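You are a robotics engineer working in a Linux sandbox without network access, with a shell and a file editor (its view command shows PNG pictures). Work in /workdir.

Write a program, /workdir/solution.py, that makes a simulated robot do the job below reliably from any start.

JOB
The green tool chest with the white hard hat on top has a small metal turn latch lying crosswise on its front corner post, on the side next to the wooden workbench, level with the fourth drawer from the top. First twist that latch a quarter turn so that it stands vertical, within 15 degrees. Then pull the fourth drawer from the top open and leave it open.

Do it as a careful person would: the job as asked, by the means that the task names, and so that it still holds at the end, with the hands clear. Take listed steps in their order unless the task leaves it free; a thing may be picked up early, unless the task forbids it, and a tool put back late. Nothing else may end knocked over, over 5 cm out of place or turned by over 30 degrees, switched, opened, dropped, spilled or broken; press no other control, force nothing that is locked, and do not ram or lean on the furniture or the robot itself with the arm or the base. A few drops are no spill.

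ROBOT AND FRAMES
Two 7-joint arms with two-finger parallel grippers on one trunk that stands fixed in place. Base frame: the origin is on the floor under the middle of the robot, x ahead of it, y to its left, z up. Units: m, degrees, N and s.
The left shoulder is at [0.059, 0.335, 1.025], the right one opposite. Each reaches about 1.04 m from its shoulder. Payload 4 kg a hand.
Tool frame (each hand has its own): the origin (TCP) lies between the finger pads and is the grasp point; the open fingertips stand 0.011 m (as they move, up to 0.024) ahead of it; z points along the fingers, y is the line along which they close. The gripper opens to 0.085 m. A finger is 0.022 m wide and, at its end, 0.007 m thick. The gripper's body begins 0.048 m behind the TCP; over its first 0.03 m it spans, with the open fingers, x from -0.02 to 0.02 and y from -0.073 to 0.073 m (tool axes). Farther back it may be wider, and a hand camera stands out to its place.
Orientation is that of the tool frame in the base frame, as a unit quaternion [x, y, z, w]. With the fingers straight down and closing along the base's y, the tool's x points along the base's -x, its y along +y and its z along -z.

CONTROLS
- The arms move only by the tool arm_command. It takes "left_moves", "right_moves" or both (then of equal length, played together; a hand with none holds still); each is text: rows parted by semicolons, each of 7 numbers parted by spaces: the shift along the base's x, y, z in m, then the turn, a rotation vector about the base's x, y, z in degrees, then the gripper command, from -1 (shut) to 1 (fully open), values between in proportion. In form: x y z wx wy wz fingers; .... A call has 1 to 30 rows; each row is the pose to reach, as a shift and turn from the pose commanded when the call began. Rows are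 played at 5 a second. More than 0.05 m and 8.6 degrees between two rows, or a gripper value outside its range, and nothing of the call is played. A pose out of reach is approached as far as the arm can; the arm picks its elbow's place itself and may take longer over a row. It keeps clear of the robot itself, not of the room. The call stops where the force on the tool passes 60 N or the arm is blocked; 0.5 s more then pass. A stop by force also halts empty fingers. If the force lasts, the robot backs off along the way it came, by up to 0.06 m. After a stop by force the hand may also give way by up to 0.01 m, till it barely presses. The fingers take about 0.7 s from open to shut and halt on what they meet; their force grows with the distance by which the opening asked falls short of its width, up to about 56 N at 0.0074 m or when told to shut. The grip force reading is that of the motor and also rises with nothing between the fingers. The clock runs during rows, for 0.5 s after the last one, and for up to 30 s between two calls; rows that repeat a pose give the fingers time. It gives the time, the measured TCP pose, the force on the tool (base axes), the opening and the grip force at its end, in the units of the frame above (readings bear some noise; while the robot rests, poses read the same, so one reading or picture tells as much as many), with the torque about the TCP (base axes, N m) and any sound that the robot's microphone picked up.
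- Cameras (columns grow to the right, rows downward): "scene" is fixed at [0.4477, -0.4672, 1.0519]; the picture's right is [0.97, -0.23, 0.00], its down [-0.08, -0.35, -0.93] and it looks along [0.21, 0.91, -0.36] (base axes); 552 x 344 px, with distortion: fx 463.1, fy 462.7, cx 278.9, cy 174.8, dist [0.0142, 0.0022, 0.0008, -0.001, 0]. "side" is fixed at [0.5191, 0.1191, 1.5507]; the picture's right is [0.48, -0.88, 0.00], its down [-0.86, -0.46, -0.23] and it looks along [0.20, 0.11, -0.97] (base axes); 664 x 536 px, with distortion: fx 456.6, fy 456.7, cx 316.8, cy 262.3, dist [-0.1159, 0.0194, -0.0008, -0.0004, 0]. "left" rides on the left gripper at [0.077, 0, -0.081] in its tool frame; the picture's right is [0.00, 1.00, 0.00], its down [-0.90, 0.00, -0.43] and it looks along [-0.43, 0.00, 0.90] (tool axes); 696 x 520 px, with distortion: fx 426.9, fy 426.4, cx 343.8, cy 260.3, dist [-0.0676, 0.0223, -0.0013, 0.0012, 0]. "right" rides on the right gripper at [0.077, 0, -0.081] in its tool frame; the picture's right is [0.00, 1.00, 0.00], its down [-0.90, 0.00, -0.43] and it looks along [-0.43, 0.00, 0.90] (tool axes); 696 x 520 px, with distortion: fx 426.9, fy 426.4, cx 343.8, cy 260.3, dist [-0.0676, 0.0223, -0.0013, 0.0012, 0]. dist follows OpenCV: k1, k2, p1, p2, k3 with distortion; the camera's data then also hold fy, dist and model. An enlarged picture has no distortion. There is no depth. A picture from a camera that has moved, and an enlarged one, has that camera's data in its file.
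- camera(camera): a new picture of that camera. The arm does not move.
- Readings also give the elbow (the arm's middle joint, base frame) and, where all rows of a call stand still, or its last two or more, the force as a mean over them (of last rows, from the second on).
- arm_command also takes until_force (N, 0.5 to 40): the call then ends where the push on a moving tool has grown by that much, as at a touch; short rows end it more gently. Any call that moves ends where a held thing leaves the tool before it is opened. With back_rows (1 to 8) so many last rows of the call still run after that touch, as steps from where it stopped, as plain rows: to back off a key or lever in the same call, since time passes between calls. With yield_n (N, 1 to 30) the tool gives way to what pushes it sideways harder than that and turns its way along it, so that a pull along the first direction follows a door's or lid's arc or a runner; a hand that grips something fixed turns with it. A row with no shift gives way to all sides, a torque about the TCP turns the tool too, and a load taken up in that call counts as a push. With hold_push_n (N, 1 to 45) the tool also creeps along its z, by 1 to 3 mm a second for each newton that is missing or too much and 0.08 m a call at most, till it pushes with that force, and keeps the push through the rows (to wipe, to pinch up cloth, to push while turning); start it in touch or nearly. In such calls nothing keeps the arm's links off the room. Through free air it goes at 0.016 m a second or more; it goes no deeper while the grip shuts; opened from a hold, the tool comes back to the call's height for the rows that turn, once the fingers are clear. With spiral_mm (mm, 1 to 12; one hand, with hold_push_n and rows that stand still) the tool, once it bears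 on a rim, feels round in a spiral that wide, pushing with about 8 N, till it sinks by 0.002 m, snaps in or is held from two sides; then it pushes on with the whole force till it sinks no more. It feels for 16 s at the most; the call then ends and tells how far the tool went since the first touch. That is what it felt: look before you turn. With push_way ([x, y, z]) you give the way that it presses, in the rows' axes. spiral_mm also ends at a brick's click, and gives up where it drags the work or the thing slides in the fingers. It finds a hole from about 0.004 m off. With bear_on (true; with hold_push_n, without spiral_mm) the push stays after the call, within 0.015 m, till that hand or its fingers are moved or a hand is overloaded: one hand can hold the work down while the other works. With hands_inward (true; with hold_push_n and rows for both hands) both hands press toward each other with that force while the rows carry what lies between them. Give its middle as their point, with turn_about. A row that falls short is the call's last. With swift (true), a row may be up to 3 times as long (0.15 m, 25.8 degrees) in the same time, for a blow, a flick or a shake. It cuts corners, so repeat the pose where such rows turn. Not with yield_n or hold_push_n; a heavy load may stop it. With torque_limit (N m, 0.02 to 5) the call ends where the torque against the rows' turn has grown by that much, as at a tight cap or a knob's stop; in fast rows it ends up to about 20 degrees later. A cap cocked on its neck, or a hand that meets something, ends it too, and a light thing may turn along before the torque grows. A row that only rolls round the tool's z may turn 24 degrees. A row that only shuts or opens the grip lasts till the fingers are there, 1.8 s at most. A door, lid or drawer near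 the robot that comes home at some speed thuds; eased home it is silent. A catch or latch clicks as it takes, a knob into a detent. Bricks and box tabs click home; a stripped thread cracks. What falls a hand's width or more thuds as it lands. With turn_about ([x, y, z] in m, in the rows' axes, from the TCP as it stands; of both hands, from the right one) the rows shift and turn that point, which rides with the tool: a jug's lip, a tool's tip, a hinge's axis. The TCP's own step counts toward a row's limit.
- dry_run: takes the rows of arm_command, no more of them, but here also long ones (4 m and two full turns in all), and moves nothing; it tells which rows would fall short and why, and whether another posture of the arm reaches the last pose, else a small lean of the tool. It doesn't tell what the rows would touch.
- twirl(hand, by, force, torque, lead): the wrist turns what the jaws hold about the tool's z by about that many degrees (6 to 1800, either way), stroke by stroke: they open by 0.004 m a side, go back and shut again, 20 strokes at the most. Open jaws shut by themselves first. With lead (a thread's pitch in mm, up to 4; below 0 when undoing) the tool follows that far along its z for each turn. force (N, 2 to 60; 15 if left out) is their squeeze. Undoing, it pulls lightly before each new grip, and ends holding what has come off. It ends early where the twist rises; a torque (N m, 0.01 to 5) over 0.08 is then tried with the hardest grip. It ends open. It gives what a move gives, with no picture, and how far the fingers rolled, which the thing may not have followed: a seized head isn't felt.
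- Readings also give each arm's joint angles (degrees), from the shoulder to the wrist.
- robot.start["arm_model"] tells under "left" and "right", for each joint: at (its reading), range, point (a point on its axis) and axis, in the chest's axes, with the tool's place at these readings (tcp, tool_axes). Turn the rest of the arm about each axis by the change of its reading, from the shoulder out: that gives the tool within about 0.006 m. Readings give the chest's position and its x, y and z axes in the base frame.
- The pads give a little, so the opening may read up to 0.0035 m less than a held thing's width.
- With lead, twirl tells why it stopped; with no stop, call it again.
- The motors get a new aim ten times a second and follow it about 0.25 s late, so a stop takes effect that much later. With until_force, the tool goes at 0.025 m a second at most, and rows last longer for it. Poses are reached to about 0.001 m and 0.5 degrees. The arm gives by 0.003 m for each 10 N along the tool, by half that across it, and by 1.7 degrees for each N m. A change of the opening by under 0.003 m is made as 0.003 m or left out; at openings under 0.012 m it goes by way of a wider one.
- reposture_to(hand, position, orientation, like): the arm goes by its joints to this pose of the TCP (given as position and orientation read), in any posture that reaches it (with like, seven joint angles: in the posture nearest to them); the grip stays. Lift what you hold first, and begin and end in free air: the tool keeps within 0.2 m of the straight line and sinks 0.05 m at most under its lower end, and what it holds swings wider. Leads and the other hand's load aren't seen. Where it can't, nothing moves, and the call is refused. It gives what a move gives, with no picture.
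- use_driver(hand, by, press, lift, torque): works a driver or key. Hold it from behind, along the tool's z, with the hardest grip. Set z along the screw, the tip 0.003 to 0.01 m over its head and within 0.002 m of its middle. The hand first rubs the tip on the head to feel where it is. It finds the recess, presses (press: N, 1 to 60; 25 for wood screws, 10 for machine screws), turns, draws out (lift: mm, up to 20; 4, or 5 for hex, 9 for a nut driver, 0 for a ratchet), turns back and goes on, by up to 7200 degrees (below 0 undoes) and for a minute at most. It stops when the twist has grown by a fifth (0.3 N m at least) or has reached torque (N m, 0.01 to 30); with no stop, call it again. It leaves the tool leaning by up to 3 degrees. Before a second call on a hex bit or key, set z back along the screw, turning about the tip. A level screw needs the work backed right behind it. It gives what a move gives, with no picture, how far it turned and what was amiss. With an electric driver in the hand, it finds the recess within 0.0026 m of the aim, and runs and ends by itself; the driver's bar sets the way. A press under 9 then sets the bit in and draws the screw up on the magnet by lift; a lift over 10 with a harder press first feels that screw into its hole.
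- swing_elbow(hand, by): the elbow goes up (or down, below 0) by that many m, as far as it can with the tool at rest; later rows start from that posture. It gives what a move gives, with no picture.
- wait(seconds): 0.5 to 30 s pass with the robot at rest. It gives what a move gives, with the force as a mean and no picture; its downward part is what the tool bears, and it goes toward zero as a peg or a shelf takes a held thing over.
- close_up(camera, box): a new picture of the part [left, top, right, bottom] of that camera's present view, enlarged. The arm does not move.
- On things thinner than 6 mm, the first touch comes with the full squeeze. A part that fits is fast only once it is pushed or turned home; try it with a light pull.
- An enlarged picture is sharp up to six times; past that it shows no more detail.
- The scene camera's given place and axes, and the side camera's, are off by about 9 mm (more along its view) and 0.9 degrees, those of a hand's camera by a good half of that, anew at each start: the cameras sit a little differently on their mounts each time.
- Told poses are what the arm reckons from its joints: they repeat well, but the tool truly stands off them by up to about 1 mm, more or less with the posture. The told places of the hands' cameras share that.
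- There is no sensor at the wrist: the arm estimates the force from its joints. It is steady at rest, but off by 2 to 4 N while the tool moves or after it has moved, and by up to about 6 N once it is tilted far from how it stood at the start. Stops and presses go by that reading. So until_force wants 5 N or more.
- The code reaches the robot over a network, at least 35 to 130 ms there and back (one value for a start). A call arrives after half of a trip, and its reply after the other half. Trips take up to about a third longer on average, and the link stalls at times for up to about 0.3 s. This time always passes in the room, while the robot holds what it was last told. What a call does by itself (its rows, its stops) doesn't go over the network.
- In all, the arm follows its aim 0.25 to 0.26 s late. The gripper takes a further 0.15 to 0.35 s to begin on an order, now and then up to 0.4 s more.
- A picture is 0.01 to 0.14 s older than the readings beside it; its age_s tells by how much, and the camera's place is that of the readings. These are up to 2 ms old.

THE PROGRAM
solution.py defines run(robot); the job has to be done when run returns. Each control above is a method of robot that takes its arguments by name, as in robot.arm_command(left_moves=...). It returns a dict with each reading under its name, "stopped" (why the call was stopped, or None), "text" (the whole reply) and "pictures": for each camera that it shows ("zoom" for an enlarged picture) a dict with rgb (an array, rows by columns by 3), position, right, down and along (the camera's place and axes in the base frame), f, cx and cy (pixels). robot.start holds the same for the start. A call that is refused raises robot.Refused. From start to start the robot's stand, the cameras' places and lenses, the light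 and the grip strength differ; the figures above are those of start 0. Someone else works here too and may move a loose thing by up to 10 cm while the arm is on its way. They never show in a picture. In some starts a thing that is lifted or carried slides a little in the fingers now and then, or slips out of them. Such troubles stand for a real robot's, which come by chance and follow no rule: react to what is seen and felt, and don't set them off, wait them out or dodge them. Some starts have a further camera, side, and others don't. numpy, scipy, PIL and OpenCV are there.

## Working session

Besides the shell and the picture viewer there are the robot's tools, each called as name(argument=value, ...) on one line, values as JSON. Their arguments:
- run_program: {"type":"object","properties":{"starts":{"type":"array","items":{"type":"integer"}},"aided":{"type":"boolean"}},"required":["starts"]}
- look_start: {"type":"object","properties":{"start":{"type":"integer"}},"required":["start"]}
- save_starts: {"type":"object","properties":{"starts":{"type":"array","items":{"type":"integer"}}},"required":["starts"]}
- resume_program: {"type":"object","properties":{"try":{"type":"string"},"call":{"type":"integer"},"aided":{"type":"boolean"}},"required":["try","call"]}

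Start 0 reads:
clock: 0.0
left_position: [0.3389, 0.4256, 0.8086]
left_orientation: [0.001, 1.0, 0.001, 0.001]
left_wrist_force: [0.0, 0.0, 0.0]
left_wrist_torque: [0.0, 0.0, 0.0]
left_width: 0.0852
left_grasp_force: 0.1
left_joint angles: [-6.2, 24.6, 16.7, 133.5, -17.2, 23.7, -142.6]
left_elbow: [0.2351, 0.355, 1.407]
right_position: [0.4593, 0.0259, 0.8625]
right_orientation: [0.0, 1.0, 0.0, 0.0]
right_wrist_force: [0.0, 0.0, 0.0]
right_wrist_torque: [0.0, 0.0, 0.0]
right_width: 0.0852
right_grasp_force: 0.1
right_joint angles: [37.4, 40.8, -7.2, 82.8, 5.7, 56.8, 133.9]
right_elbow: [0.281, -0.1679, 1.344]
chest position: [-0.0001, 0.0, 1.0247]
chest axes: [[1.0, 0.0, 0.0], [0.0, 1.0, 0.0], [0.0, 0.0, 1.0]]
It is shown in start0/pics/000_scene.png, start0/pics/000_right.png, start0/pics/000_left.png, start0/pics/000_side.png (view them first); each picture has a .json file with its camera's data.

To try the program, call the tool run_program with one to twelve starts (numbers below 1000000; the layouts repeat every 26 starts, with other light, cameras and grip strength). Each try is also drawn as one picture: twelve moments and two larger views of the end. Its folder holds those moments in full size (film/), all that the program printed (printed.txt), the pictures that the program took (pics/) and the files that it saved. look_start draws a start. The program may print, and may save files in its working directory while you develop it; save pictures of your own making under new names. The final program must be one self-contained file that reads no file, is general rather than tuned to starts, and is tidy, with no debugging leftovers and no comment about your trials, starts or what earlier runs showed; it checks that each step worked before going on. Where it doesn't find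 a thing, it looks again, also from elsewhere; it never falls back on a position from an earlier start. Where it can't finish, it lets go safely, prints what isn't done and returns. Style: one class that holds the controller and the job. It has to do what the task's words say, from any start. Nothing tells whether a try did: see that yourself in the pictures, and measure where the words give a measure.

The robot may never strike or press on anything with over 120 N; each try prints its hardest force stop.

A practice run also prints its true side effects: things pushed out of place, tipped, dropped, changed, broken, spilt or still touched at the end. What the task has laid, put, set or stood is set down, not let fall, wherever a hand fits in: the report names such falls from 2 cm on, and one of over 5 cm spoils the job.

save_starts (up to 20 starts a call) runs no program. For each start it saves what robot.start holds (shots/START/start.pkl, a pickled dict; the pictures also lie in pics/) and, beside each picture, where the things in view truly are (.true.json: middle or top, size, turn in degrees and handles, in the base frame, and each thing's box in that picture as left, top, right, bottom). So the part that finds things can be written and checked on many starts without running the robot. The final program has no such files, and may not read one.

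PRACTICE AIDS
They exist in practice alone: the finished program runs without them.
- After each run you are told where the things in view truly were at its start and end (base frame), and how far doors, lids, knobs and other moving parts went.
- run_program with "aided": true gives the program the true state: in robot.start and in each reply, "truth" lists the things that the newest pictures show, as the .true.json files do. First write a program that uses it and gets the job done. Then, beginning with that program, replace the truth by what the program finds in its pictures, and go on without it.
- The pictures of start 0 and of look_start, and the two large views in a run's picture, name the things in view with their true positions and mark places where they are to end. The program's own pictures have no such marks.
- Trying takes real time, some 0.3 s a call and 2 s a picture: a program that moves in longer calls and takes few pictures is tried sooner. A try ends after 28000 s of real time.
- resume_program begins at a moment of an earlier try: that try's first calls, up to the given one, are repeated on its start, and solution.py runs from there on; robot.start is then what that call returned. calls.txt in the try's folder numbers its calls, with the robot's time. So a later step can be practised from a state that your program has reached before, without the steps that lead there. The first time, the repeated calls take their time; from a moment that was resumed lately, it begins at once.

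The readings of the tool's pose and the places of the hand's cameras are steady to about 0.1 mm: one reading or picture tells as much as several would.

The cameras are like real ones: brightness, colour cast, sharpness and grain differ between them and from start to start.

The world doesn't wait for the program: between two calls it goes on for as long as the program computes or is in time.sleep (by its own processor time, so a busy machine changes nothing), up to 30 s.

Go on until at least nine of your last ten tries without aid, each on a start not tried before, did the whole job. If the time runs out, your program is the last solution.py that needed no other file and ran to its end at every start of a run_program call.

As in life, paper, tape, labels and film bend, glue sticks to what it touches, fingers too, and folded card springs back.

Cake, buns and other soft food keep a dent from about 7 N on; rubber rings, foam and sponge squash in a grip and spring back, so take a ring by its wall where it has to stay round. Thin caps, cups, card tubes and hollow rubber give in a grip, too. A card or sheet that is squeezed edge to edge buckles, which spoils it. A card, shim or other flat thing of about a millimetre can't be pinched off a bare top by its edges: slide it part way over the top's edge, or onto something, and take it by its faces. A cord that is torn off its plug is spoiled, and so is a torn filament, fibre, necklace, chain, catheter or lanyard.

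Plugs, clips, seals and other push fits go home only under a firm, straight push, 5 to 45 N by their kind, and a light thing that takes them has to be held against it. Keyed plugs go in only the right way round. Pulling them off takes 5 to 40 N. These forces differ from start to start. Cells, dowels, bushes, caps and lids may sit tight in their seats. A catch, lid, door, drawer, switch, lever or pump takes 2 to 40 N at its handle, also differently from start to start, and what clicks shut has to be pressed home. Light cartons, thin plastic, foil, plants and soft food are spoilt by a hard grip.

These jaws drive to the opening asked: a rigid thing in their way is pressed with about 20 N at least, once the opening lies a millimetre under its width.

```bash
cd /workdir; ls -laR . | head -50; cat start0/pics/*.json
```

```text
.:
total 16
drwxr-xr-x  4 agent agent 4096 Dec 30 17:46 .
drwxr-xr-x 22 root  root  4096 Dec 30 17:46 ..
drwxr-xr-x  2 agent agent 4096 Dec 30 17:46 pics
drwxr-xr-x  3 agent agent 4096 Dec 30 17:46 start0

./pics:
total 8
drwxr-xr-x 2 agent agent 4096 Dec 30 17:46 .
drwxr-xr-x 4 agent agent 4096 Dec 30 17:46 ..

./start0:
total 12
drwxr-xr-x 3 agent agent 4096 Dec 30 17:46 .
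drwxr-xr-x 4 agent agent 4096 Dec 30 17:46 ..
drwxr-xr-x 2 agent agent 4096 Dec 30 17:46 pics

./start0/pics:
total 1692
drwxr-xr-x 2 agent agent   4096 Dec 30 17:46 .
drwxr-xr-x 3 agent agent   4096 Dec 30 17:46 ..
-rw-r--r-- 1 agent agent    273 Jan  1  1970 000_left.json
-rw-r--r-- 1 agent agent 500857 Jan  1  1970 000_left.png
-rw-r--r-- 1 agent agent    273 Jan  1  1970 000_right.json
-rw-r--r-- 1 agent agent 360603 Jan  1  1970 000_right.png
-rw-r--r-- 1 agent agent    275 Jan  1  1970 000_scene.json
-rw-r--r-- 1 agent agent 316929 Jan  1  1970 000_scene.png
-rw-r--r-- 1 agent agent    277 Jan  1  1970 000_side.json
-rw-r--r-- 1 agent agent 519781 Jan  1  1970 000_side.png
{"position": [0.2618, 0.426, 0.8898], "right": [0.0031, 1.0, 0.0004], "down": [0.9027, -0.0029, 0.4302], "along": [0.4302, -0.001, -0.9027], "f": 426.9, "cx": 343.8, "cy": 260.3, "fy": 426.4, "dist": [-0.0676, 0.0223, -0.0013, 0.0012, 0], "model": "radial", "age_s": 0.086}{"position": [0.3825, 0.0261, 0.9439], "right": [0.0011, 1.0, -0.0013], "down": [0.903, -0.0005, 0.4298], "along": [0.4298, -0.0016, -0.903], "f": 426.9, "cx": 343.8, "cy": 260.3, "fy": 426.4, "dist": [-0.0676, 0.0223, -0.0013, 0.0012, 0], "model": "radial", "age_s": 0.11}{"position": [0.4477, -0.4672, 1.0519], "right": [0.9737, -0.2277, 0.0], "down": [-0.0811, -0.3466, -0.9345], "along": [0.2128, 0.9099, -0.356], "f": 463.1, "cx": 278.9, "cy": 174.8, "fy": 462.7, "dist": [0.0142, 0.0022, 0.0008, -0.001, 0], "model": "radial", "age_s": 0.089}{"position": [0.5191, 0.1191, 1.5507], "right": [0.4755, -0.8797, 0.0], "down": [-0.8567, -0.4631, -0.2272], "along": [0.1999, 0.108, -0.9738], "f": 456.6, "cx": 316.8, "cy": 262.3, "fy": 456.7, "dist": [-0.1159, 0.0194, -0.0008, -0.0004, 0], "model": "radial", "age_s": 0.088}
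```

View /workdir/start0/pics/000_scene.png

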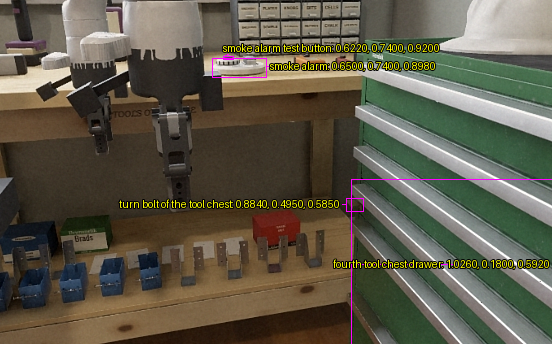

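View /workdir/start0/pics/000_right.png

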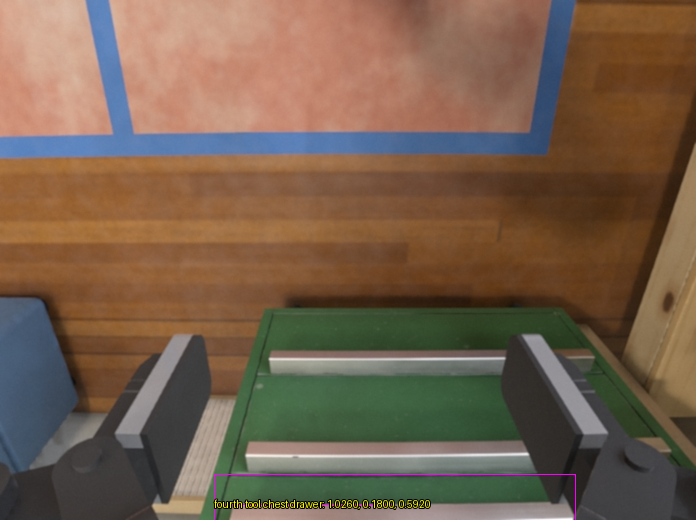

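View /workdir/start0/pics/000_left.png

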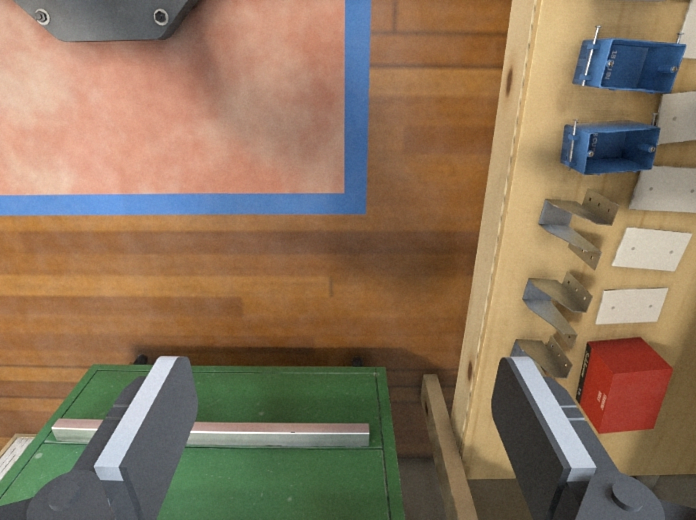

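View /workdir/start0/pics/000_side.png

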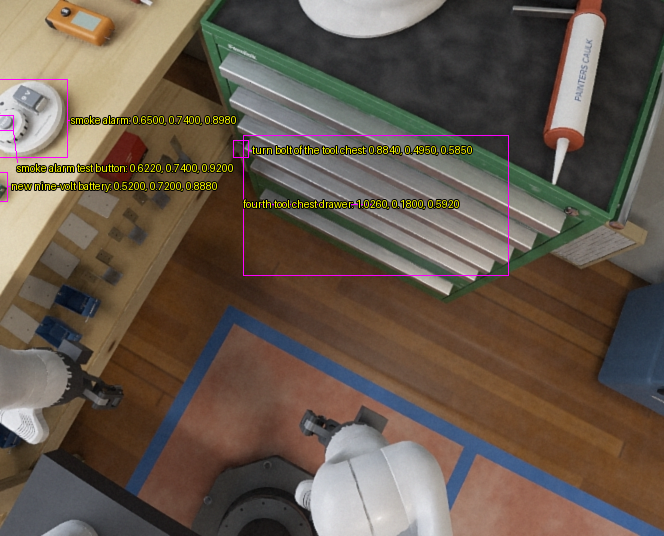

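save_starts(starts=[0,1,2,3,4,5,6,7,8,9,10,11,12,13,14,15,16,17,18,19])

```text
shots/0: start.pkl, pics/000_scene.true.json, pics/000_right.true.json, pics/000_left.true.json, pics/000_side.true.json
shots/1: start.pkl, pics/000_scene.true.json, pics/000_right.true.json, pics/000_left.true.json, pics/000_side.true.json
shots/2: start.pkl, pics/000_scene.true.json, pics/000_right.true.json, pics/000_left.true.json, pics/000_side.true.json
shots/3: start.pkl, pics/000_scene.true.json, pics/000_right.true.json, pics/000_left.true.json, pics/000_side.true.json
shots/4: start.pkl, pics/000_scene.true.json, pics/000_right.true.json, pics/000_left.true.json, pics/000_side.true.json
shots/5: start.pkl, pics/000_scene.true.json, pics/000_right.true.json, pics/000_left.true.json, pics/000_side.true.json
shots/6: start.pkl, pics/000_scene.true.json, pics/000_right.true.json, pics/000_left.true.json, pics/000_side.true.json
shots/7: start.pkl, pics/000_scene.true.json, pics/000_right.true.json, pics/000_left.true.json, pics/000_side.true.json
shots/8: start.pkl, pics/000_scene.true.json, pics/000_right.true.json, pics/000_left.true.json, pics/000_side.true.json
shots/9: start.pkl, pics/000_scene.true.json, pics/000_right.true.json, pics/000_left.true.json, pics/000_side.true.json
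shots/10: start.pkl, pics/000_scene.true.json, pics/000_right.true.json, pics/000_left.true.json, pics/000_side.true.json
shots/11: start.pkl, pics/000_scene.true.json, pics/000_right.true.json, pics/000_left.true.json, pics/000_side.true.json
shots/12: start.pkl, pics/000_scene.true.json, pics/000_right.true.json, pics/000_left.true.json, pics/000_side.true.json
shots/13: start.pkl, pics/000_scene.true.json, pics/000_right.true.json, pics/000_left.true.json, pics/000_side.true.json
shots/14: start.pkl, pics/000_scene.true.json, pics/000_right.true.json, pics/000_left.true.json, pics/000_side.true.json
shots/15: start.pkl, pics/000_scene.true.json, pics/000_right.true.json, pics/000_left.true.json, pics/000_side.true.json
shots/16: start.pkl, pics/000_scene.true.json, pics/000_right.true.json, pics/000_left.true.json, pics/000_side.true.json
shots/17: start.pkl, pics/000_scene.true.json, pics/000_right.true.json, pics/000_left.true.json, pics/000_side.true.json
shots/18: start.pkl, pics/000_scene.true.json, pics/000_right.true.json, pics/000_left.true.json, pics/000_side.true.json
shots/19: start.pkl, pics/000_scene.true.json, pics/000_right.true.json, pics/000_left.true.json, pics/000_side.true.json
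```

save_starts(starts=[20,21,22,23,24,25])

```text
shots/20: start.pkl, pics/000_scene.true.json, pics/000_right.true.json, pics/000_left.true.json, pics/000_side.true.json
shots/21: start.pkl, pics/000_scene.true.json, pics/000_right.true.json, pics/000_left.true.json, pics/000_side.true.json
shots/22: start.pkl, pics/000_scene.true.json, pics/000_right.true.json, pics/000_left.true.json, pics/000_side.true.json
shots/23: start.pkl, pics/000_scene.true.json, pics/000_right.true.json, pics/000_left.true.json, pics/000_side.true.json
shots/24: start.pkl, pics/000_scene.true.json, pics/000_right.true.json, pics/000_left.true.json, pics/000_side.true.json
shots/25: start.pkl, pics/000_scene.true.json, pics/000_right.true.json, pics/000_left.true.json, pics/000_side.true.json
```

```bash
cd /workdir; ls shots/0 shots/0/pics; cat shots/0/pics/000_scene.true.json; echo; cat shots/0/pics/000_side.true.json; echo; python3 -c "
import pickle
s=pickle.load(open('shots/0/start.pkl','rb'))
for k,v in s.items():
    if k=='pictures':
        for c,p in v.items(): print(c,{a:(b if a!='rgb' else b.shape) for a,b in p.items()})
    else: print(k,repr(v))
"; nproc; free -g; python3 -V; pip list 2>/dev/null
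```

```text
shots/0:
pics
start.pkl

shots/0/pics:
000_left.json
000_left.png
000_left.true.json
000_right.json
000_right.png
000_right.true.json
000_scene.json
000_scene.png
000_scene.true.json
000_side.json
000_side.png
000_side.true.json
{"time_s": 0.0, "things": [{"name": "turn bolt of the tool chest", "centre": [0.884, 0.495, 0.585], "handles": [[0.877, 0.497, 0.585]], "moves": "turns", "axis": [1.0, 0.0, 0.0], "pivot": [0.895, 0.509, 0.585], "now": 0.0, "shut_open": [0.0, 90.0], "box": [346, 198, 363, 211]}, {"name": "fourth tool chest drawer", "centre": [1.026, 0.18, 0.592], "handles": [[0.863, 0.18, 0.632]], "moves": "slides", "axis": [-1.0, 0.0, 0.0], "now": 0.0, "shut_open": [0.0, 0.375], "box": [351, 179, 560, 351]}, {"name": "new nine-volt battery", "centre": [0.52, 0.72, 0.888], "size": [0.026, 0.048, 0.017], "yaw": -180.0, "tilt": 0, "foot_top_z": [0.88, 0.897]}, {"name": "smoke alarm test button", "centre": [0.622, 0.74, 0.92], "moves": "slides", "axis": [0.0, 0.0, -1.0], "now": -0.0, "shut_open": [0.0, 0.003], "box": [223, 56, 233, 59]}, {"name": "smoke alarm", "centre": [0.65, 0.74, 0.898], "size": [0.136, 0.136, 0.036], "yaw": 0.0, "tilt": 0, "foot_top_z": [0.88, 0.916], "box": [212, 58, 266, 77]}]}
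{"time_s": 0.0, "things": [{"name": "turn bolt of the tool chest", "centre": [0.884, 0.495, 0.585], "handles": [[0.877, 0.497, 0.585]], "moves": "turns", "axis": [1.0, 0.0, 0.0], "pivot": [0.895, 0.509, 0.585], "now": 0.0, "shut_open": [0.0, 90.0], "box": [233, 140, 248, 157]}, {"name": "fourth tool chest drawer", "centre": [1.026, 0.18, 0.592], "handles": [[0.863, 0.18, 0.632]], "moves": "slides", "axis": [-1.0, 0.0, 0.0], "now": 0.0, "shut_open": [0.0, 0.375], "box": [243, 135, 508, 275]}, {"name": "new nine-volt battery", "centre": [0.52, 0.72, 0.888], "size": [0.026, 0.048, 0.017], "yaw": -180.0, "tilt": 0, "foot_top_z": [0.88, 0.897], "box": [-27, 172, 7, 201]}, {"name": "smoke alarm test button", "centre": [0.622, 0.74, 0.92], "moves": "slides", "axis": [0.0, 0.0, -1.0], "now": -0.0, "shut_open": [0.0, 0.003], "box": [-2, 115, 13, 130]}, {"name": "smoke alarm", "centre": [0.65, 0.74, 0.898], "size": [0.136, 0.136, 0.036], "yaw": 0.0, "tilt": 0, "foot_top_z": [0.88, 0.916], "box": [-14, 79, 67, 157]}]}
stopped None
text 'clock: 0.0\nleft_position: [0.3389, 0.4256, 0.8086]\nleft_orientation: [0.001, 1.0, 0.001, 0.001]\nleft_wrist_force: [0.0, 0.0, 0.0]\nleft_wrist_torque: [0.0, 0.0, 0.0]\nleft_width: 0.0852\nleft_grasp_force: 0.1\nleft_joint angles: [-6.2, 24.6, 16.7, 133.5, -17.2, 23.7, -142.6]\nleft_elbow: [0.2351, 0.355, 1.407]\nright_position: [0.4593, 0.0259, 0.8625]\nright_orientation: [0.0, 1.0, 0.0, 0.0]\nright_wrist_force: [0.0, 0.0, 0.0]\nright_wrist_torque: [0.0, 0.0, 0.0]\nright_width: 0.0852\nright_grasp_force: 0.1\nright_joint angles: [37.4, 40.8, -7.2, 82.8, 5.7, 56.8, 133.9]\nright_elbow: [0.281, -0.1679, 1.344]\nchest position: [-0.0001, 0.0, 1.0247]\nchest axes: [[1.0, 0.0, 0.0], [0.0, 1.0, 0.0], [0.0, 0.0, 1.0]]'
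clock 0.0
left_position [0.3389, 0.4256, 0.8086]
left_orientation [0.001, 1.0, 0.001, 0.001]
left_wrist_force [0.0, 0.0, 0.0]
left_wrist_torque [0.0, 0.0, 0.0]
left_width 0.0852
left_grasp_force 0.1
left_joint angles [-6.2, 24.6, 16.7, 133.5, -17.2, 23.7, -142.6]
left_elbow [0.2351, 0.355, 1.407]
right_position [0.4593, 0.0259, 0.8625]
right_orientation [0.0, 1.0, 0.0, 0.0]
right_wrist_force [0.0, 0.0, 0.0]
right_wrist_torque [0.0, 0.0, 0.0]
right_width 0.0852
right_grasp_force 0.1
right_joint angles [37.4, 40.8, -7.2, 82.8, 5.7, 56.8, 133.9]
right_elbow [0.281, -0.1679, 1.344]
chest position [-0.0001, 0.0, 1.0247]
chest axes [[1.0, 0.0, 0.0], [0.0, 1.0, 0.0], [0.0, 0.0, 1.0]]
scene {'position': array([ 0.4477, -0.4672,  1.0519]), 'right': array([ 0.9737, -0.2277,  0.    ]), 'down': array([-0.0811, -0.3466, -0.9345]), 'along': array([ 0.2128,  0.9099, -0.356 ]), 'f': 463.1, 'cx': 278.9, 'cy': 174.8, 'fy': 462.7, 'dist': array([ 0.0142,  0.0022,  0.0008, -0.001 ,  0.    ]), 'model': 'radial', 'age_s': 0.089, 'rgb': (344, 552, 3)}
right {'position': array([0.3825, 0.0261, 0.9439]), 'right': array([ 0.0011,  1.    , -0.0013]), 'down': array([ 9.030e-01, -5.000e-04,  4.298e-01]), 'along': array([ 0.4298, -0.0016, -0.903 ]), 'f': 426.9, 'cx': 343.8, 'cy': 260.3, 'fy': 426.4, 'dist': array([-0.0676,  0.0223, -0.0013,  0.0012,  0.    ]), 'model': 'radial', 'age_s': 0.11, 'rgb': (520, 696, 3)}
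left {'position': array([0.2618, 0.426 , 0.8898]), 'right': array([3.1e-03, 1.0e+00, 4.0e-04]), 'down': array([ 0.9027, -0.0029,  0.4302]), 'along': array([ 0.4302, -0.001 , -0.9027]), 'f': 426.9, 'cx': 343.8, 'cy': 260.3, 'fy': 426.4, 'dist': array([-0.0676,  0.0223, -0.0013,  0.0012,  0.    ]), 'model': 'radial', 'age_s': 0.086, 'rgb': (520, 696, 3)}
side {'position': array([0.5191, 0.1191, 1.5507]), 'right': array([ 0.4755, -0.8797,  0.    ]), 'down': array([-0.8567, -0.4631, -0.2272]), 'along': array([ 0.1999,  0.108 , -0.9738]), 'f': 456.6, 'cx': 316.8, 'cy': 262.3, 'fy': 456.7, 'dist': array([-0.1159,  0.0194, -0.0008, -0.0004,  0.    ]), 'model': 'radial', 'age_s': 0.088, 'rgb': (536, 664, 3)}
arm_model {'left': {'at': [-6.19, 24.61, 16.68, 133.5, -17.2, 23.68, -142.61], 'range': [[-175.0, 175.0], [-126.0, 126.0], [-175.0, 175.0], [2.0, 145.0], [-175.0, 175.0], [-117.0, 117.0], [-175.0, 175.0]], 'point': [[0.06, 0.33, -0.1284], [0.0594, 0.3353, 0.0], [0.1458, 0.3511, 0.1913], [0.2352, 0.3547, 0.3818], [0.3044, 0.3997, 0.1903], [0.3385, 0.4254, 0.0933], [0.3388, 0.4255, -0.0741]], 'axis': [[0.0, 0.0, -1.0], [-0.1078, 0.9942, 0.0], [0.4139, 0.0449, 0.9092], [-0.3628, 0.9242, 0.1195], [0.3207, 0.2443, -0.9151], [-0.6054, 0.796, 0.0003], [0.0011, 0.0013, -1.0]], 'slides': [False, False, False, False, False, False, False], 'tcp': [0.3389, 0.4257, -0.2162], 'tool_axes': [[-1.0, 0.0024, -0.0011], [0.0024, 1.0, 0.0013], [0.0011, 0.0013, -1.0]]}, 'right': {'at': [37.41, 40.79, -7.25, 82.79, 5.69, 56.78, 133.95], 'range': [[-175.0, 175.0], [-126.0, 126.0], [-175.0, 175.0], [2.0, 145.0], [-175.0, 175.0], [-117.0, 117.0], [-175.0, 175.0]], 'point': [[0.06, -0.33, -0.1284], [0.0633, -0.3343, 0.0], [0.1763, -0.2559, 0.1593], [0.2812, -0.1677, 0.3191], [0.3979, -0.0376, 0.2054],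 [0.4593, 0.0263, 0.1474], [0.4593, 0.0263, -0.0201]], 'axis': [[0.0, 0.0, 1.0], [-0.6074, 0.7944, 0.0], [-0.5189, -0.3968, -0.7571], [-0.6785, 0.73, 0.0824], [-0.581, -0.6018, 0.5479], [-0.7197, 0.6943, -0.0005], [-0.0002, 0.0005, 1.0]], 'slides': [False, False, False, False, False, False, False], 'tcp': [0.4593, 0.0262, -0.1621], 'tool_axes': [[-1.0, 0.0004, -0.0002], [0.0004, 1.0, -0.0005], [0.0002, -0.0005, -1.0]]}}
2
               total        used        free      shared  buff/cache   available
Mem:               3           0           3           0           0           3
Swap:              0           0           0
Python 3.13.15
```

```bash
cd /workdir; cat > summ.py <<'E'
import pickle,json,glob,numpy as np
for i in range(26):
    s=pickle.load(open(f'shots/{i}/start.pkl','rb'))
    th={}
    for f in glob.glob(f'shots/{i}/pics/*.true.json'):
        for t in json.load(open(f))['things']: th[t['name']]=t
    b=th.get('turn bolt of the tool chest',{}); d=th.get('fourth tool chest drawer',{})
    print(i,list(s['pictures']),'bolt',b.get('pivot'),b.get('centre'),b.get('handles'),b.get('axis'),b.get('now'),b.get('shut_open'),'dr',d.get('handles'),d.get('shut_open'))
    print('    L',s['left_position'],s['left_orientation'],s['left_joint angles'],'R',s['right_position'],s['right_orientation'],s['chest position'],s['chest axes'][0], s['pictures']['scene']['position'],s['pictures']['scene']['rgb'].shape,s['pictures']['left']['rgb'].shape,s['pictures']['left']['f'])
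E
python3 summ.py
python3 - <<'E'
import pickle,numpy as np,cv2
for cam in ['scene','left','right','side']:
    ims=[]
    for i in range(26):
        s=pickle.load(open(f'/workdir/shots/{i}/start.pkl','rb'))
        if cam in s['pictures']:
            im=cv2.resize(s['pictures'][cam]['rgb'][:,:,::-1],(390,270),interpolation=cv2.INTER_AREA)
        else: im=np.zeros((270,390,3),np.uint8)
        im=im.copy();cv2.putText(im,str(i),(5,20),0,0.7,(0,255,255),2)
        ims.append(im)
    while len(ims)%5: ims.append(ims[0]*0)
    cv2.imwrite(f'/workdir/m_{cam}.png',np.vstack([np.hstack(ims[k:k+5]) for k in range(0,len(ims),5)]))
E
```

```text
0 ['scene', 'right', 'left', 'side'] bolt [0.895, 0.509, 0.585] [0.884, 0.495, 0.585] [[0.877, 0.497, 0.585]] [1.0, 0.0, 0.0] 0.0 [0.0, 90.0] dr [[0.863, 0.18, 0.632]] [0.0, 0.375]
    L [0.3389, 0.4256, 0.8086] [0.001, 1.0, 0.001, 0.001] [-6.2, 24.6, 16.7, 133.5, -17.2, 23.7, -142.6] R [0.4593, 0.0259, 0.8625] [0.0, 1.0, 0.0, 0.0] [-0.0001, 0.0, 1.0247] [1.0, 0.0, 0.0] [ 0.4477 -0.4672  1.0519] (344, 552, 3) (520, 696, 3) 426.9
1 ['scene', 'right', 'left', 'side'] bolt [0.895, 0.509, 0.585] [0.884, 0.495, 0.585] [[0.877, 0.497, 0.585]] [1.0, 0.0, 0.0] 0.0 [0.0, 90.0] dr [[0.863, 0.18, 0.632]] [0.0, 0.375]
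    L [0.4406, 0.5647, 0.9053] [0.001, 1.0, 0.0, 0.0] [-13.3, 28.5, 27.0, 99.4, -15.2, 55.7, -133.8] R [0.4598, -0.0132, 0.8595] [0.0, 1.0, 0.0, 0.0] [0.0001, 0.0, 1.0248] [1.0, -0.0004, 0.0] [ 0.4144 -0.5151  0.9018] (344, 552, 3) (520, 696, 3) 426.9
2 ['scene', 'right', 'left', 'side'] bolt [0.71, -0.202, 0.585] [0.693, -0.204, 0.585] [[0.689, -0.198, 0.585]] [0.71, -0.71, 0.0] 0.0 [0.0, 90.0] dr [[0.455, -0.412, 0.632]] [0.0, 0.375]
    L [0.3742, -0.0386, 0.8909] [0.0, 1.0, 0.0, 0.0] [45.7, 32.8, -5.7, 92.1, 3.8, 55.3, 127.3] R [0.3867, -0.3815, 0.8961] [0.001, 1.0, 0.0, 0.0] [0.0, 0.0001, 1.0248] [1.0, 0.0, 0.0] [-0.2275 -0.6715  0.9925] (344, 552, 3) (520, 696, 3) 426.9
3 ['scene', 'right', 'left', 'side'] bolt [0.895, 0.509, 0.585] [0.884, 0.495, 0.585] [[0.877, 0.497, 0.585]] [1.0, 0.0, 0.0] 0.0 [0.0, 90.0] dr [[0.863, 0.18, 0.632]] [0.0, 0.375]
    L [0.4085, 0.4499, 0.8991] [0.0, 1.0, 0.0, 0.0] [15.0, 23.1, 45.6, 114.8, -21.3, 50.6, -138.0] R [0.4582, 0.0398, 0.8472] [0.0, 1.0, 0.0, 0.0] [0.0, 0.0001, 1.0248] [1.0, 0.0, 0.0] [ 0.4114 -0.7999  1.1338] (344, 552, 3) (520, 696, 3) 426.9
4 ['scene', 'right', 'left', 'side'] bolt [0.895, 0.509, 0.585] [0.884, 0.495, 0.585] [[0.877, 0.497, 0.585]] [1.0, 0.0, 0.0] 0.0 [0.0, 90.0] dr [[0.863, 0.18, 0.632]] [0.0, 0.375]
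    L [0.4165, 0.526, 0.8734] [0.0, 1.0, -0.001, -0.001] [-10.6, 27.0, 25.5, 109.4, -15.5, 47.1, -135.7] R [0.4592, -0.0198, 0.827] [0.0, 1.0, 0.0, 0.0] [-0.0001, -0.0, 1.0248] [1.0, -0.0004, 0.0] [ 0.458  -0.4898  1.0824] (344, 552, 3) (520, 696, 3) 426.9
5 ['scene', 'right', 'left', 'side'] bolt [0.71, -0.132, 0.585] [0.693, -0.134, 0.585] [[0.689, -0.127, 0.585]] [0.71, -0.71, 0.0] 0.0 [0.0, 90.0] dr [[0.455, -0.342, 0.632]] [0.0, 0.375]
    L [0.4595, 0.0102, 0.8187] [0.001, 1.0, 0.0, 0.0] [33.0, 42.1, -9.1, 90.5, 8.3, 48.0, 134.8] R [0.3291, -0.3207, 0.8899] [0.0, 1.0, 0.0, 0.0] [0.0002, -0.0, 1.0247] [1.0, 0.0, 0.0] [0.1174 0.5585 1.0864] (344, 552, 3) (520, 696, 3) 426.9
6 ['scene', 'right', 'left', 'side'] bolt [0.895, 0.509, 0.585] [0.884, 0.495, 0.585] [[0.877, 0.497, 0.585]] [1.0, 0.0, 0.0] 0.0 [0.0, 90.0] dr [[0.863, 0.18, 0.632]] [0.0, 0.375]
    L [0.4377, 0.5082, 0.836] [-0.001, 1.0, 0.0, 0.0] [-6.3, 32.4, 27.4, 109.9, -21.4, 42.7, -134.2] R [0.4591, -0.0295, 0.8358] [0.0, 1.0, 0.0, 0.0] [0.0002, -0.0, 1.0247] [1.0, 0.0, 0.0] [ 0.4542 -0.4827  1.0562] (344, 552, 3) (520, 696, 3) 426.9
7 ['scene', 'right', 'left', 'side'] bolt [0.895, 0.509, 0.585] [0.884, 0.495, 0.585] [[0.877, 0.497, 0.585]] [1.0, 0.0, 0.0] 0.0 [0.0, 90.0] dr [[0.863, 0.18, 0.632]] [0.0, 0.375]
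    L [0.5479, 0.549, 0.9138] [0.0, 1.0, 0.0, 0.0] [-5.6, 39.4, 33.3, 80.1, -22.2, 67.0, -138.4] R [0.4593, 0.016, 0.8974] [0.0, 1.0, 0.0, 0.0] [0.0, -0.0001, 1.0249] [1.0, -0.0004, 0.0] [ 0.5548 -0.8666  0.9776] (344, 552, 3) (520, 696, 3) 426.9
8 ['scene', 'right', 'left', 'side'] bolt [0.71, -0.202, 0.585] [0.693, -0.204, 0.585] [[0.689, -0.198, 0.585]] [0.71, -0.71, 0.0] 0.0 [0.0, 90.0] dr [[0.455, -0.412, 0.632]] [0.0, 0.375]
    L [0.459, -0.0186, 0.8376] [0.0, 1.0, 0.0, 0.0] [38.2, 42.0, -4.7, 85.6, 3.9, 52.6, 135.9] R [0.3534, -0.4129, 0.8464] [-0.001, 1.0, 0.0, 0.0] [-0.0001, -0.0001, 1.025] [1.0, 0.0, 0.0] [0.188  0.5213 1.0873] (344, 552, 3) (520, 696, 3) 426.9
9 ['scene', 'right', 'left', 'side'] bolt [0.895, 0.509, 0.585] [0.884, 0.495, 0.585] [[0.877, 0.497, 0.585]] [1.0, 0.0, 0.0] 0.0 [0.0, 90.0] dr [[0.863, 0.18, 0.632]] [0.0, 0.375]
    L [0.4608, 0.4492, 0.9089] [-0.001, 1.0, -0.002, 0.0] [14.5, 28.1, 44.9, 105.0, -23.6, 56.7, -139.8] R [0.4598, -0.0028, 0.817] [0.0, 1.0, 0.0, 0.0] [-0.0001, 0.0, 1.0246] [1.0, 0.0, 0.0] [ 0.6295 -0.5263  0.9819] (344, 552, 3) (520, 696, 3) 426.9
10 ['scene', 'right', 'left', 'side'] bolt [0.895, 0.509, 0.585] [0.884, 0.495, 0.585] [[0.877, 0.497, 0.585]] [1.0, 0.0, 0.0] 0.0 [0.0, 90.0] dr [[0.863, 0.18, 0.632]] [0.0, 0.375]
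    L [0.4544, 0.4463, 0.8045] [0.0, 1.0, 0.0, 0.0] [6.2, 36.8, 32.9, 112.9, -31.0, 39.2, -133.9] R [0.4596, -0.0211, 0.8418] [0.001, 1.0, 0.0, 0.0] [-0.0001, 0.0001, 1.0247] [1.0, -0.0004, 0.0] [ 0.6814 -0.5578  0.8756] (344, 552, 3) (520, 696, 3) 426.9
11 ['scene', 'right', 'left', 'side'] bolt [0.895, 0.509, 0.585] [0.884, 0.495, 0.585] [[0.877, 0.497, 0.585]] [1.0, 0.0, 0.0] 0.0 [0.0, 90.0] dr [[0.863, 0.18, 0.632]] [0.0, 0.375]
    L [0.3836, 0.3851, 0.8298] [0.001, 1.0, 0.0, 0.0] [26.8, 30.0, 49.9, 127.2, -37.7, 38.8, -129.8] R [0.4591, 0.0299, 0.864] [0.0, 1.0, 0.0, 0.0] [-0.0001, -0.0001, 1.0247] [1.0, -0.0004, 0.0] [ 0.5559 -0.5112  0.9716] (344, 552, 3) (520, 696, 3) 426.9
12 ['scene', 'right', 'left', 'side'] bolt [0.71, -0.132, 0.585] [0.693, -0.134, 0.585] [[0.689, -0.127, 0.585]] [0.71, -0.71, 0.0] 0.0 [0.0, 90.0] dr [[0.455, -0.342, 0.632]] [0.0, 0.375]
    L [0.5415, 0.0473, 0.806] [0.0, 1.0, 0.0, 0.0] [20.6, 49.2, -17.7, 79.9, 16.7, 53.5, 137.4] R [0.3447, -0.3039, 0.8681] [0.0, 1.0, 0.0, 0.0] [-0.0001, 0.0001, 1.0249] [1.0, 0.0, 0.0] [-0.2177 -0.6363  0.9888] (344, 552, 3) (520, 696, 3) 426.9
13 ['scene', 'right', 'left', 'side'] bolt [0.895, 0.509, 0.585] [0.884, 0.495, 0.585] [[0.877, 0.497, 0.585]] [1.0, 0.0, 0.0] 0.0 [0.0, 90.0] dr [[0.863, 0.18, 0.632]] [0.0, 0.375]
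    L [0.3463, 0.4181, 0.8738] [0.0, 1.0, 0.0, 0.0] [16.6, 17.1, 42.1, 128.6, -18.0, 39.9, -141.9] R [0.4599, -0.0027, 0.8184] [0.0, 1.0, 0.0, 0.0] [0.0, -0.0, 1.0249] [1.0, -0.0004, 0.0] [-0.0768  0.5585  0.8922] (344, 552, 3) (520, 696, 3) 426.9
14 ['scene', 'right', 'left', 'side'] bolt [0.71, -0.202, 0.585] [0.693, -0.204, 0.585] [[0.689, -0.198, 0.585]] [0.71, -0.71, 0.0] 0.0 [0.0, 90.0] dr [[0.455, -0.412, 0.632]] [0.0, 0.375]
    L [0.4601, 0.0059, 0.8743] [-0.002, 1.0, -0.001, 0.0] [32.7, 37.8, -10.1, 86.7, 7.3, 56.1, 135.1] R [0.3581, -0.4089, 0.9015] [0.0, 1.0, 0.0, 0.0] [-0.0001, 0.0001, 1.0249] [1.0, 0.0, 0.0] [-0.3139 -0.4989  1.014 ] (344, 552, 3) (520, 696, 3) 426.9
15 ['scene', 'right', 'left', 'side'] bolt [0.895, 0.509, 0.585] [0.884, 0.495, 0.585] [[0.877, 0.497, 0.585]] [1.0, 0.0, 0.0] 0.0 [0.0, 90.0] dr [[0.863, 0.18, 0.632]] [0.0, 0.375]
    L [0.4369, 0.4433, 0.879] [0.0, 1.0, 0.0, 0.0] [17.8, 29.7, 49.1, 112.1, -28.8, 51.2, -133.7] R [0.4594, 0.0239, 0.8047] [0.001, 1.0, 0.001, 0.001] [0.0, 0.0, 1.0248] [1.0, -0.0004, 0.0] [ 0.5233 -0.5113  0.9519] (344, 552, 3) (520, 696, 3) 426.9
16 ['scene', 'right', 'left', 'side'] bolt [0.71, -0.202, 0.585] [0.693, -0.204, 0.585] [[0.689, -0.198, 0.585]] [0.71, -0.71, 0.0] 0.0 [0.0, 90.0] dr [[0.455, -0.412, 0.632]] [0.0, 0.375]
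    L [0.4585, -0.0384, 0.8393] [0.0, 1.0, 0.0, 0.0] [41.7, 43.1, -1.6, 82.6, 1.4, 54.3, 136.3] R [0.4009, -0.3665, 0.8314] [0.0, 1.0, 0.0, 0.0] [-0.0001, 0.0001, 1.0249] [1.0, 0.0, 0.0] [-0.2496 -0.6786  0.8996] (344, 552, 3) (520, 696, 3) 426.9
17 ['scene', 'right', 'left', 'side'] bolt [0.895, 0.509, 0.585] [0.884, 0.495, 0.585] [[0.877, 0.497, 0.585]] [1.0, 0.0, 0.0] 0.0 [0.0, 90.0] dr [[0.863, 0.18, 0.632]] [0.0, 0.375]
    L [0.3503, 0.4158, 0.8152] [0.001, 1.0, 0.001, 0.0] [1.4, 24.7, 23.4, 131.9, -21.4, 26.9, -140.5] R [0.4589, -0.0281, 0.8058] [0.001, 1.0, 0.0, 0.0] [-0.0001, -0.0002, 1.0249] [1.0, -0.0004, 0.0] [ 0.3959 -0.52    0.8701] (344, 552, 3) (520, 696, 3) 426.9
18 ['scene', 'right', 'left', 'side'] bolt [0.71, -0.202, 0.585] [0.693, -0.204, 0.585] [[0.689, -0.198, 0.585]] [0.71, -0.71, 0.0] 0.0 [0.0, 90.0] dr [[0.455, -0.412, 0.632]] [0.0, 0.375]
    L [0.4591, 0.0234, 0.8107] [-0.001, 1.0, 0.0, -0.001] [31.2, 42.1, -10.0, 92.6, 9.2, 46.2, 134.9] R [0.3455, -0.4196, 0.828] [0.0, 1.0, 0.0, 0.0] [0.0001, 0.0001, 1.0249] [1.0, 0.0, 0.0] [-0.1763 -0.7026  1.0557] (344, 552, 3) (520, 696, 3) 426.9
19 ['scene', 'right', 'left', 'side'] bolt [0.895, 0.509, 0.585] [0.884, 0.495, 0.585] [[0.877, 0.497, 0.585]] [1.0, 0.0, 0.0] 0.0 [0.0, 90.0] dr [[0.863, 0.18, 0.632]] [0.0, 0.375]
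    L [0.3741, 0.3941, 0.8139] [0.001, 1.0, 0.0, 0.0] [13.8, 27.9, 34.0, 129.1, -30.7, 30.9, -136.0] R [0.46, -0.0043, 0.8127] [0.0, 1.0, 0.0, 0.001] [-0.0, -0.0001, 1.0248] [1.0, -0.0004, 0.0] [ 0.5023 -0.4716  1.0719] (344, 552, 3) (520, 696, 3) 426.9
20 ['scene', 'right', 'left', 'side'] bolt [0.71, -0.202, 0.585] [0.693, -0.204, 0.585] [[0.689, -0.198, 0.585]] [0.71, -0.71, 0.0] 0.0 [0.0, 90.0] dr [[0.455, -0.412, 0.632]] [0.0, 0.375]
    L [0.4593, -0.0195, 0.8733] [0.0, 1.0, 0.0, 0.0] [33.7, 40.0, -12.6, 83.0, 9.5, 58.1, 131.5] R [0.3618, -0.4056, 0.8352] [0.0, 1.0, 0.0, 0.001] [-0.0, 0.0001, 1.0247] [1.0, 0.0, 0.0] [-0.2864 -0.6145  0.917 ] (344, 552, 3) (520, 696, 3) 426.9
21 ['scene', 'right', 'left', 'side'] bolt [0.895, 0.509, 0.585] [0.884, 0.495, 0.585] [[0.877, 0.497, 0.585]] [1.0, 0.0, 0.0] 0.0 [0.0, 90.0] dr [[0.863, 0.18, 0.632]] [0.0, 0.375]
    L [0.3744, 0.3937, 0.8318] [0.0, 1.0, 0.0, 0.0] [11.4, 24.3, 30.1, 127.9, -22.5, 32.8, -144.4] R [0.4568, 0.0508, 0.8521] [0.002, 1.0, 0.001, 0.0] [0.0, -0.0002, 1.0249] [1.0, -0.0004, 0.0] [ 0.5291 -0.5218  0.8729] (344, 552, 3) (520, 696, 3) 426.9
22 ['scene', 'right', 'left', 'side'] bolt [0.71, -0.132, 0.585] [0.693, -0.134, 0.585] [[0.689, -0.127, 0.585]] [0.71, -0.71, 0.0] 0.0 [0.0, 90.0] dr [[0.455, -0.342, 0.632]] [0.0, 0.375]
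    L [0.4599, 0.0071, 0.8727] [0.0, 1.0, 0.0, 0.0] [30.5, 38.3, -13.7, 86.8, 10.2, 56.2, 132.9] R [0.3644, -0.2805, 0.8241] [0.0, 1.0, 0.0, 0.0] [0.0001, -0.0, 1.0249] [1.0, 0.0, 0.0] [-0.2721 -0.5919  0.9176] (344, 552, 3) (520, 696, 3) 426.9
23 ['scene', 'right', 'left', 'side'] bolt [0.71, -0.202, 0.585] [0.693, -0.204, 0.585] [[0.689, -0.198, 0.585]] [0.71, -0.71, 0.0] 0.0 [0.0, 90.0] dr [[0.455, -0.412, 0.632]] [0.0, 0.375]
    L [0.4587, 0.0349, 0.8564] [0.0, 1.0, 0.0, 0.0] [27.2, 37.7, -14.6, 91.8, 11.3, 52.0, 134.1] R [0.3955, -0.373, 0.8453] [0.001, 1.0, 0.0, 0.0] [0.0, 0.0, 1.0248] [1.0, 0.0, 0.0] [-0.219  -0.7224  0.889 ] (344, 552, 3) (520, 696, 3) 426.9
24 ['scene', 'right', 'left', 'side'] bolt [0.71, -0.202, 0.585] [0.693, -0.204, 0.585] [[0.689, -0.198, 0.585]] [0.71, -0.71, 0.0] 0.0 [0.0, 90.0] dr [[0.455, -0.412, 0.632]] [0.0, 0.375]
    L [0.4581, -0.0425, 0.8627] [0.0, 1.0, 0.0, 0.0] [38.3, 42.1, -8.3, 80.4, 6.6, 58.1, 132.0] R [0.3794, -0.3886, 0.8601] [0.0, 1.0, 0.0, 0.0] [-0.0001, 0.0002, 1.0249] [1.0, 0.0, 0.0] [0.1447 0.5265 1.039 ] (344, 552, 3) (520, 696, 3) 426.9
25 ['scene', 'right', 'left', 'side'] bolt [0.71, -0.202, 0.585] [0.693, -0.204, 0.585] [[0.689, -0.198, 0.585]] [0.71, -0.71, 0.0] 0.0 [0.0, 90.0] dr [[0.455, -0.412, 0.632]] [0.0, 0.375]
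    L [0.4584, 0.0307, 0.8565] [0.0, 1.0, 0.0, 0.0] [28.0, 37.9, -14.0, 91.2, 10.8, 52.2, 134.2] R [0.3933, -0.3755, 0.8749] [0.001, 1.0, 0.0, 0.0] [-0.0001, -0.0001, 1.0247] [1.0, 0.0, 0.0] [-0.3342 -0.5101  0.9294] (344, 552, 3) (520, 696, 3) 426.9
```

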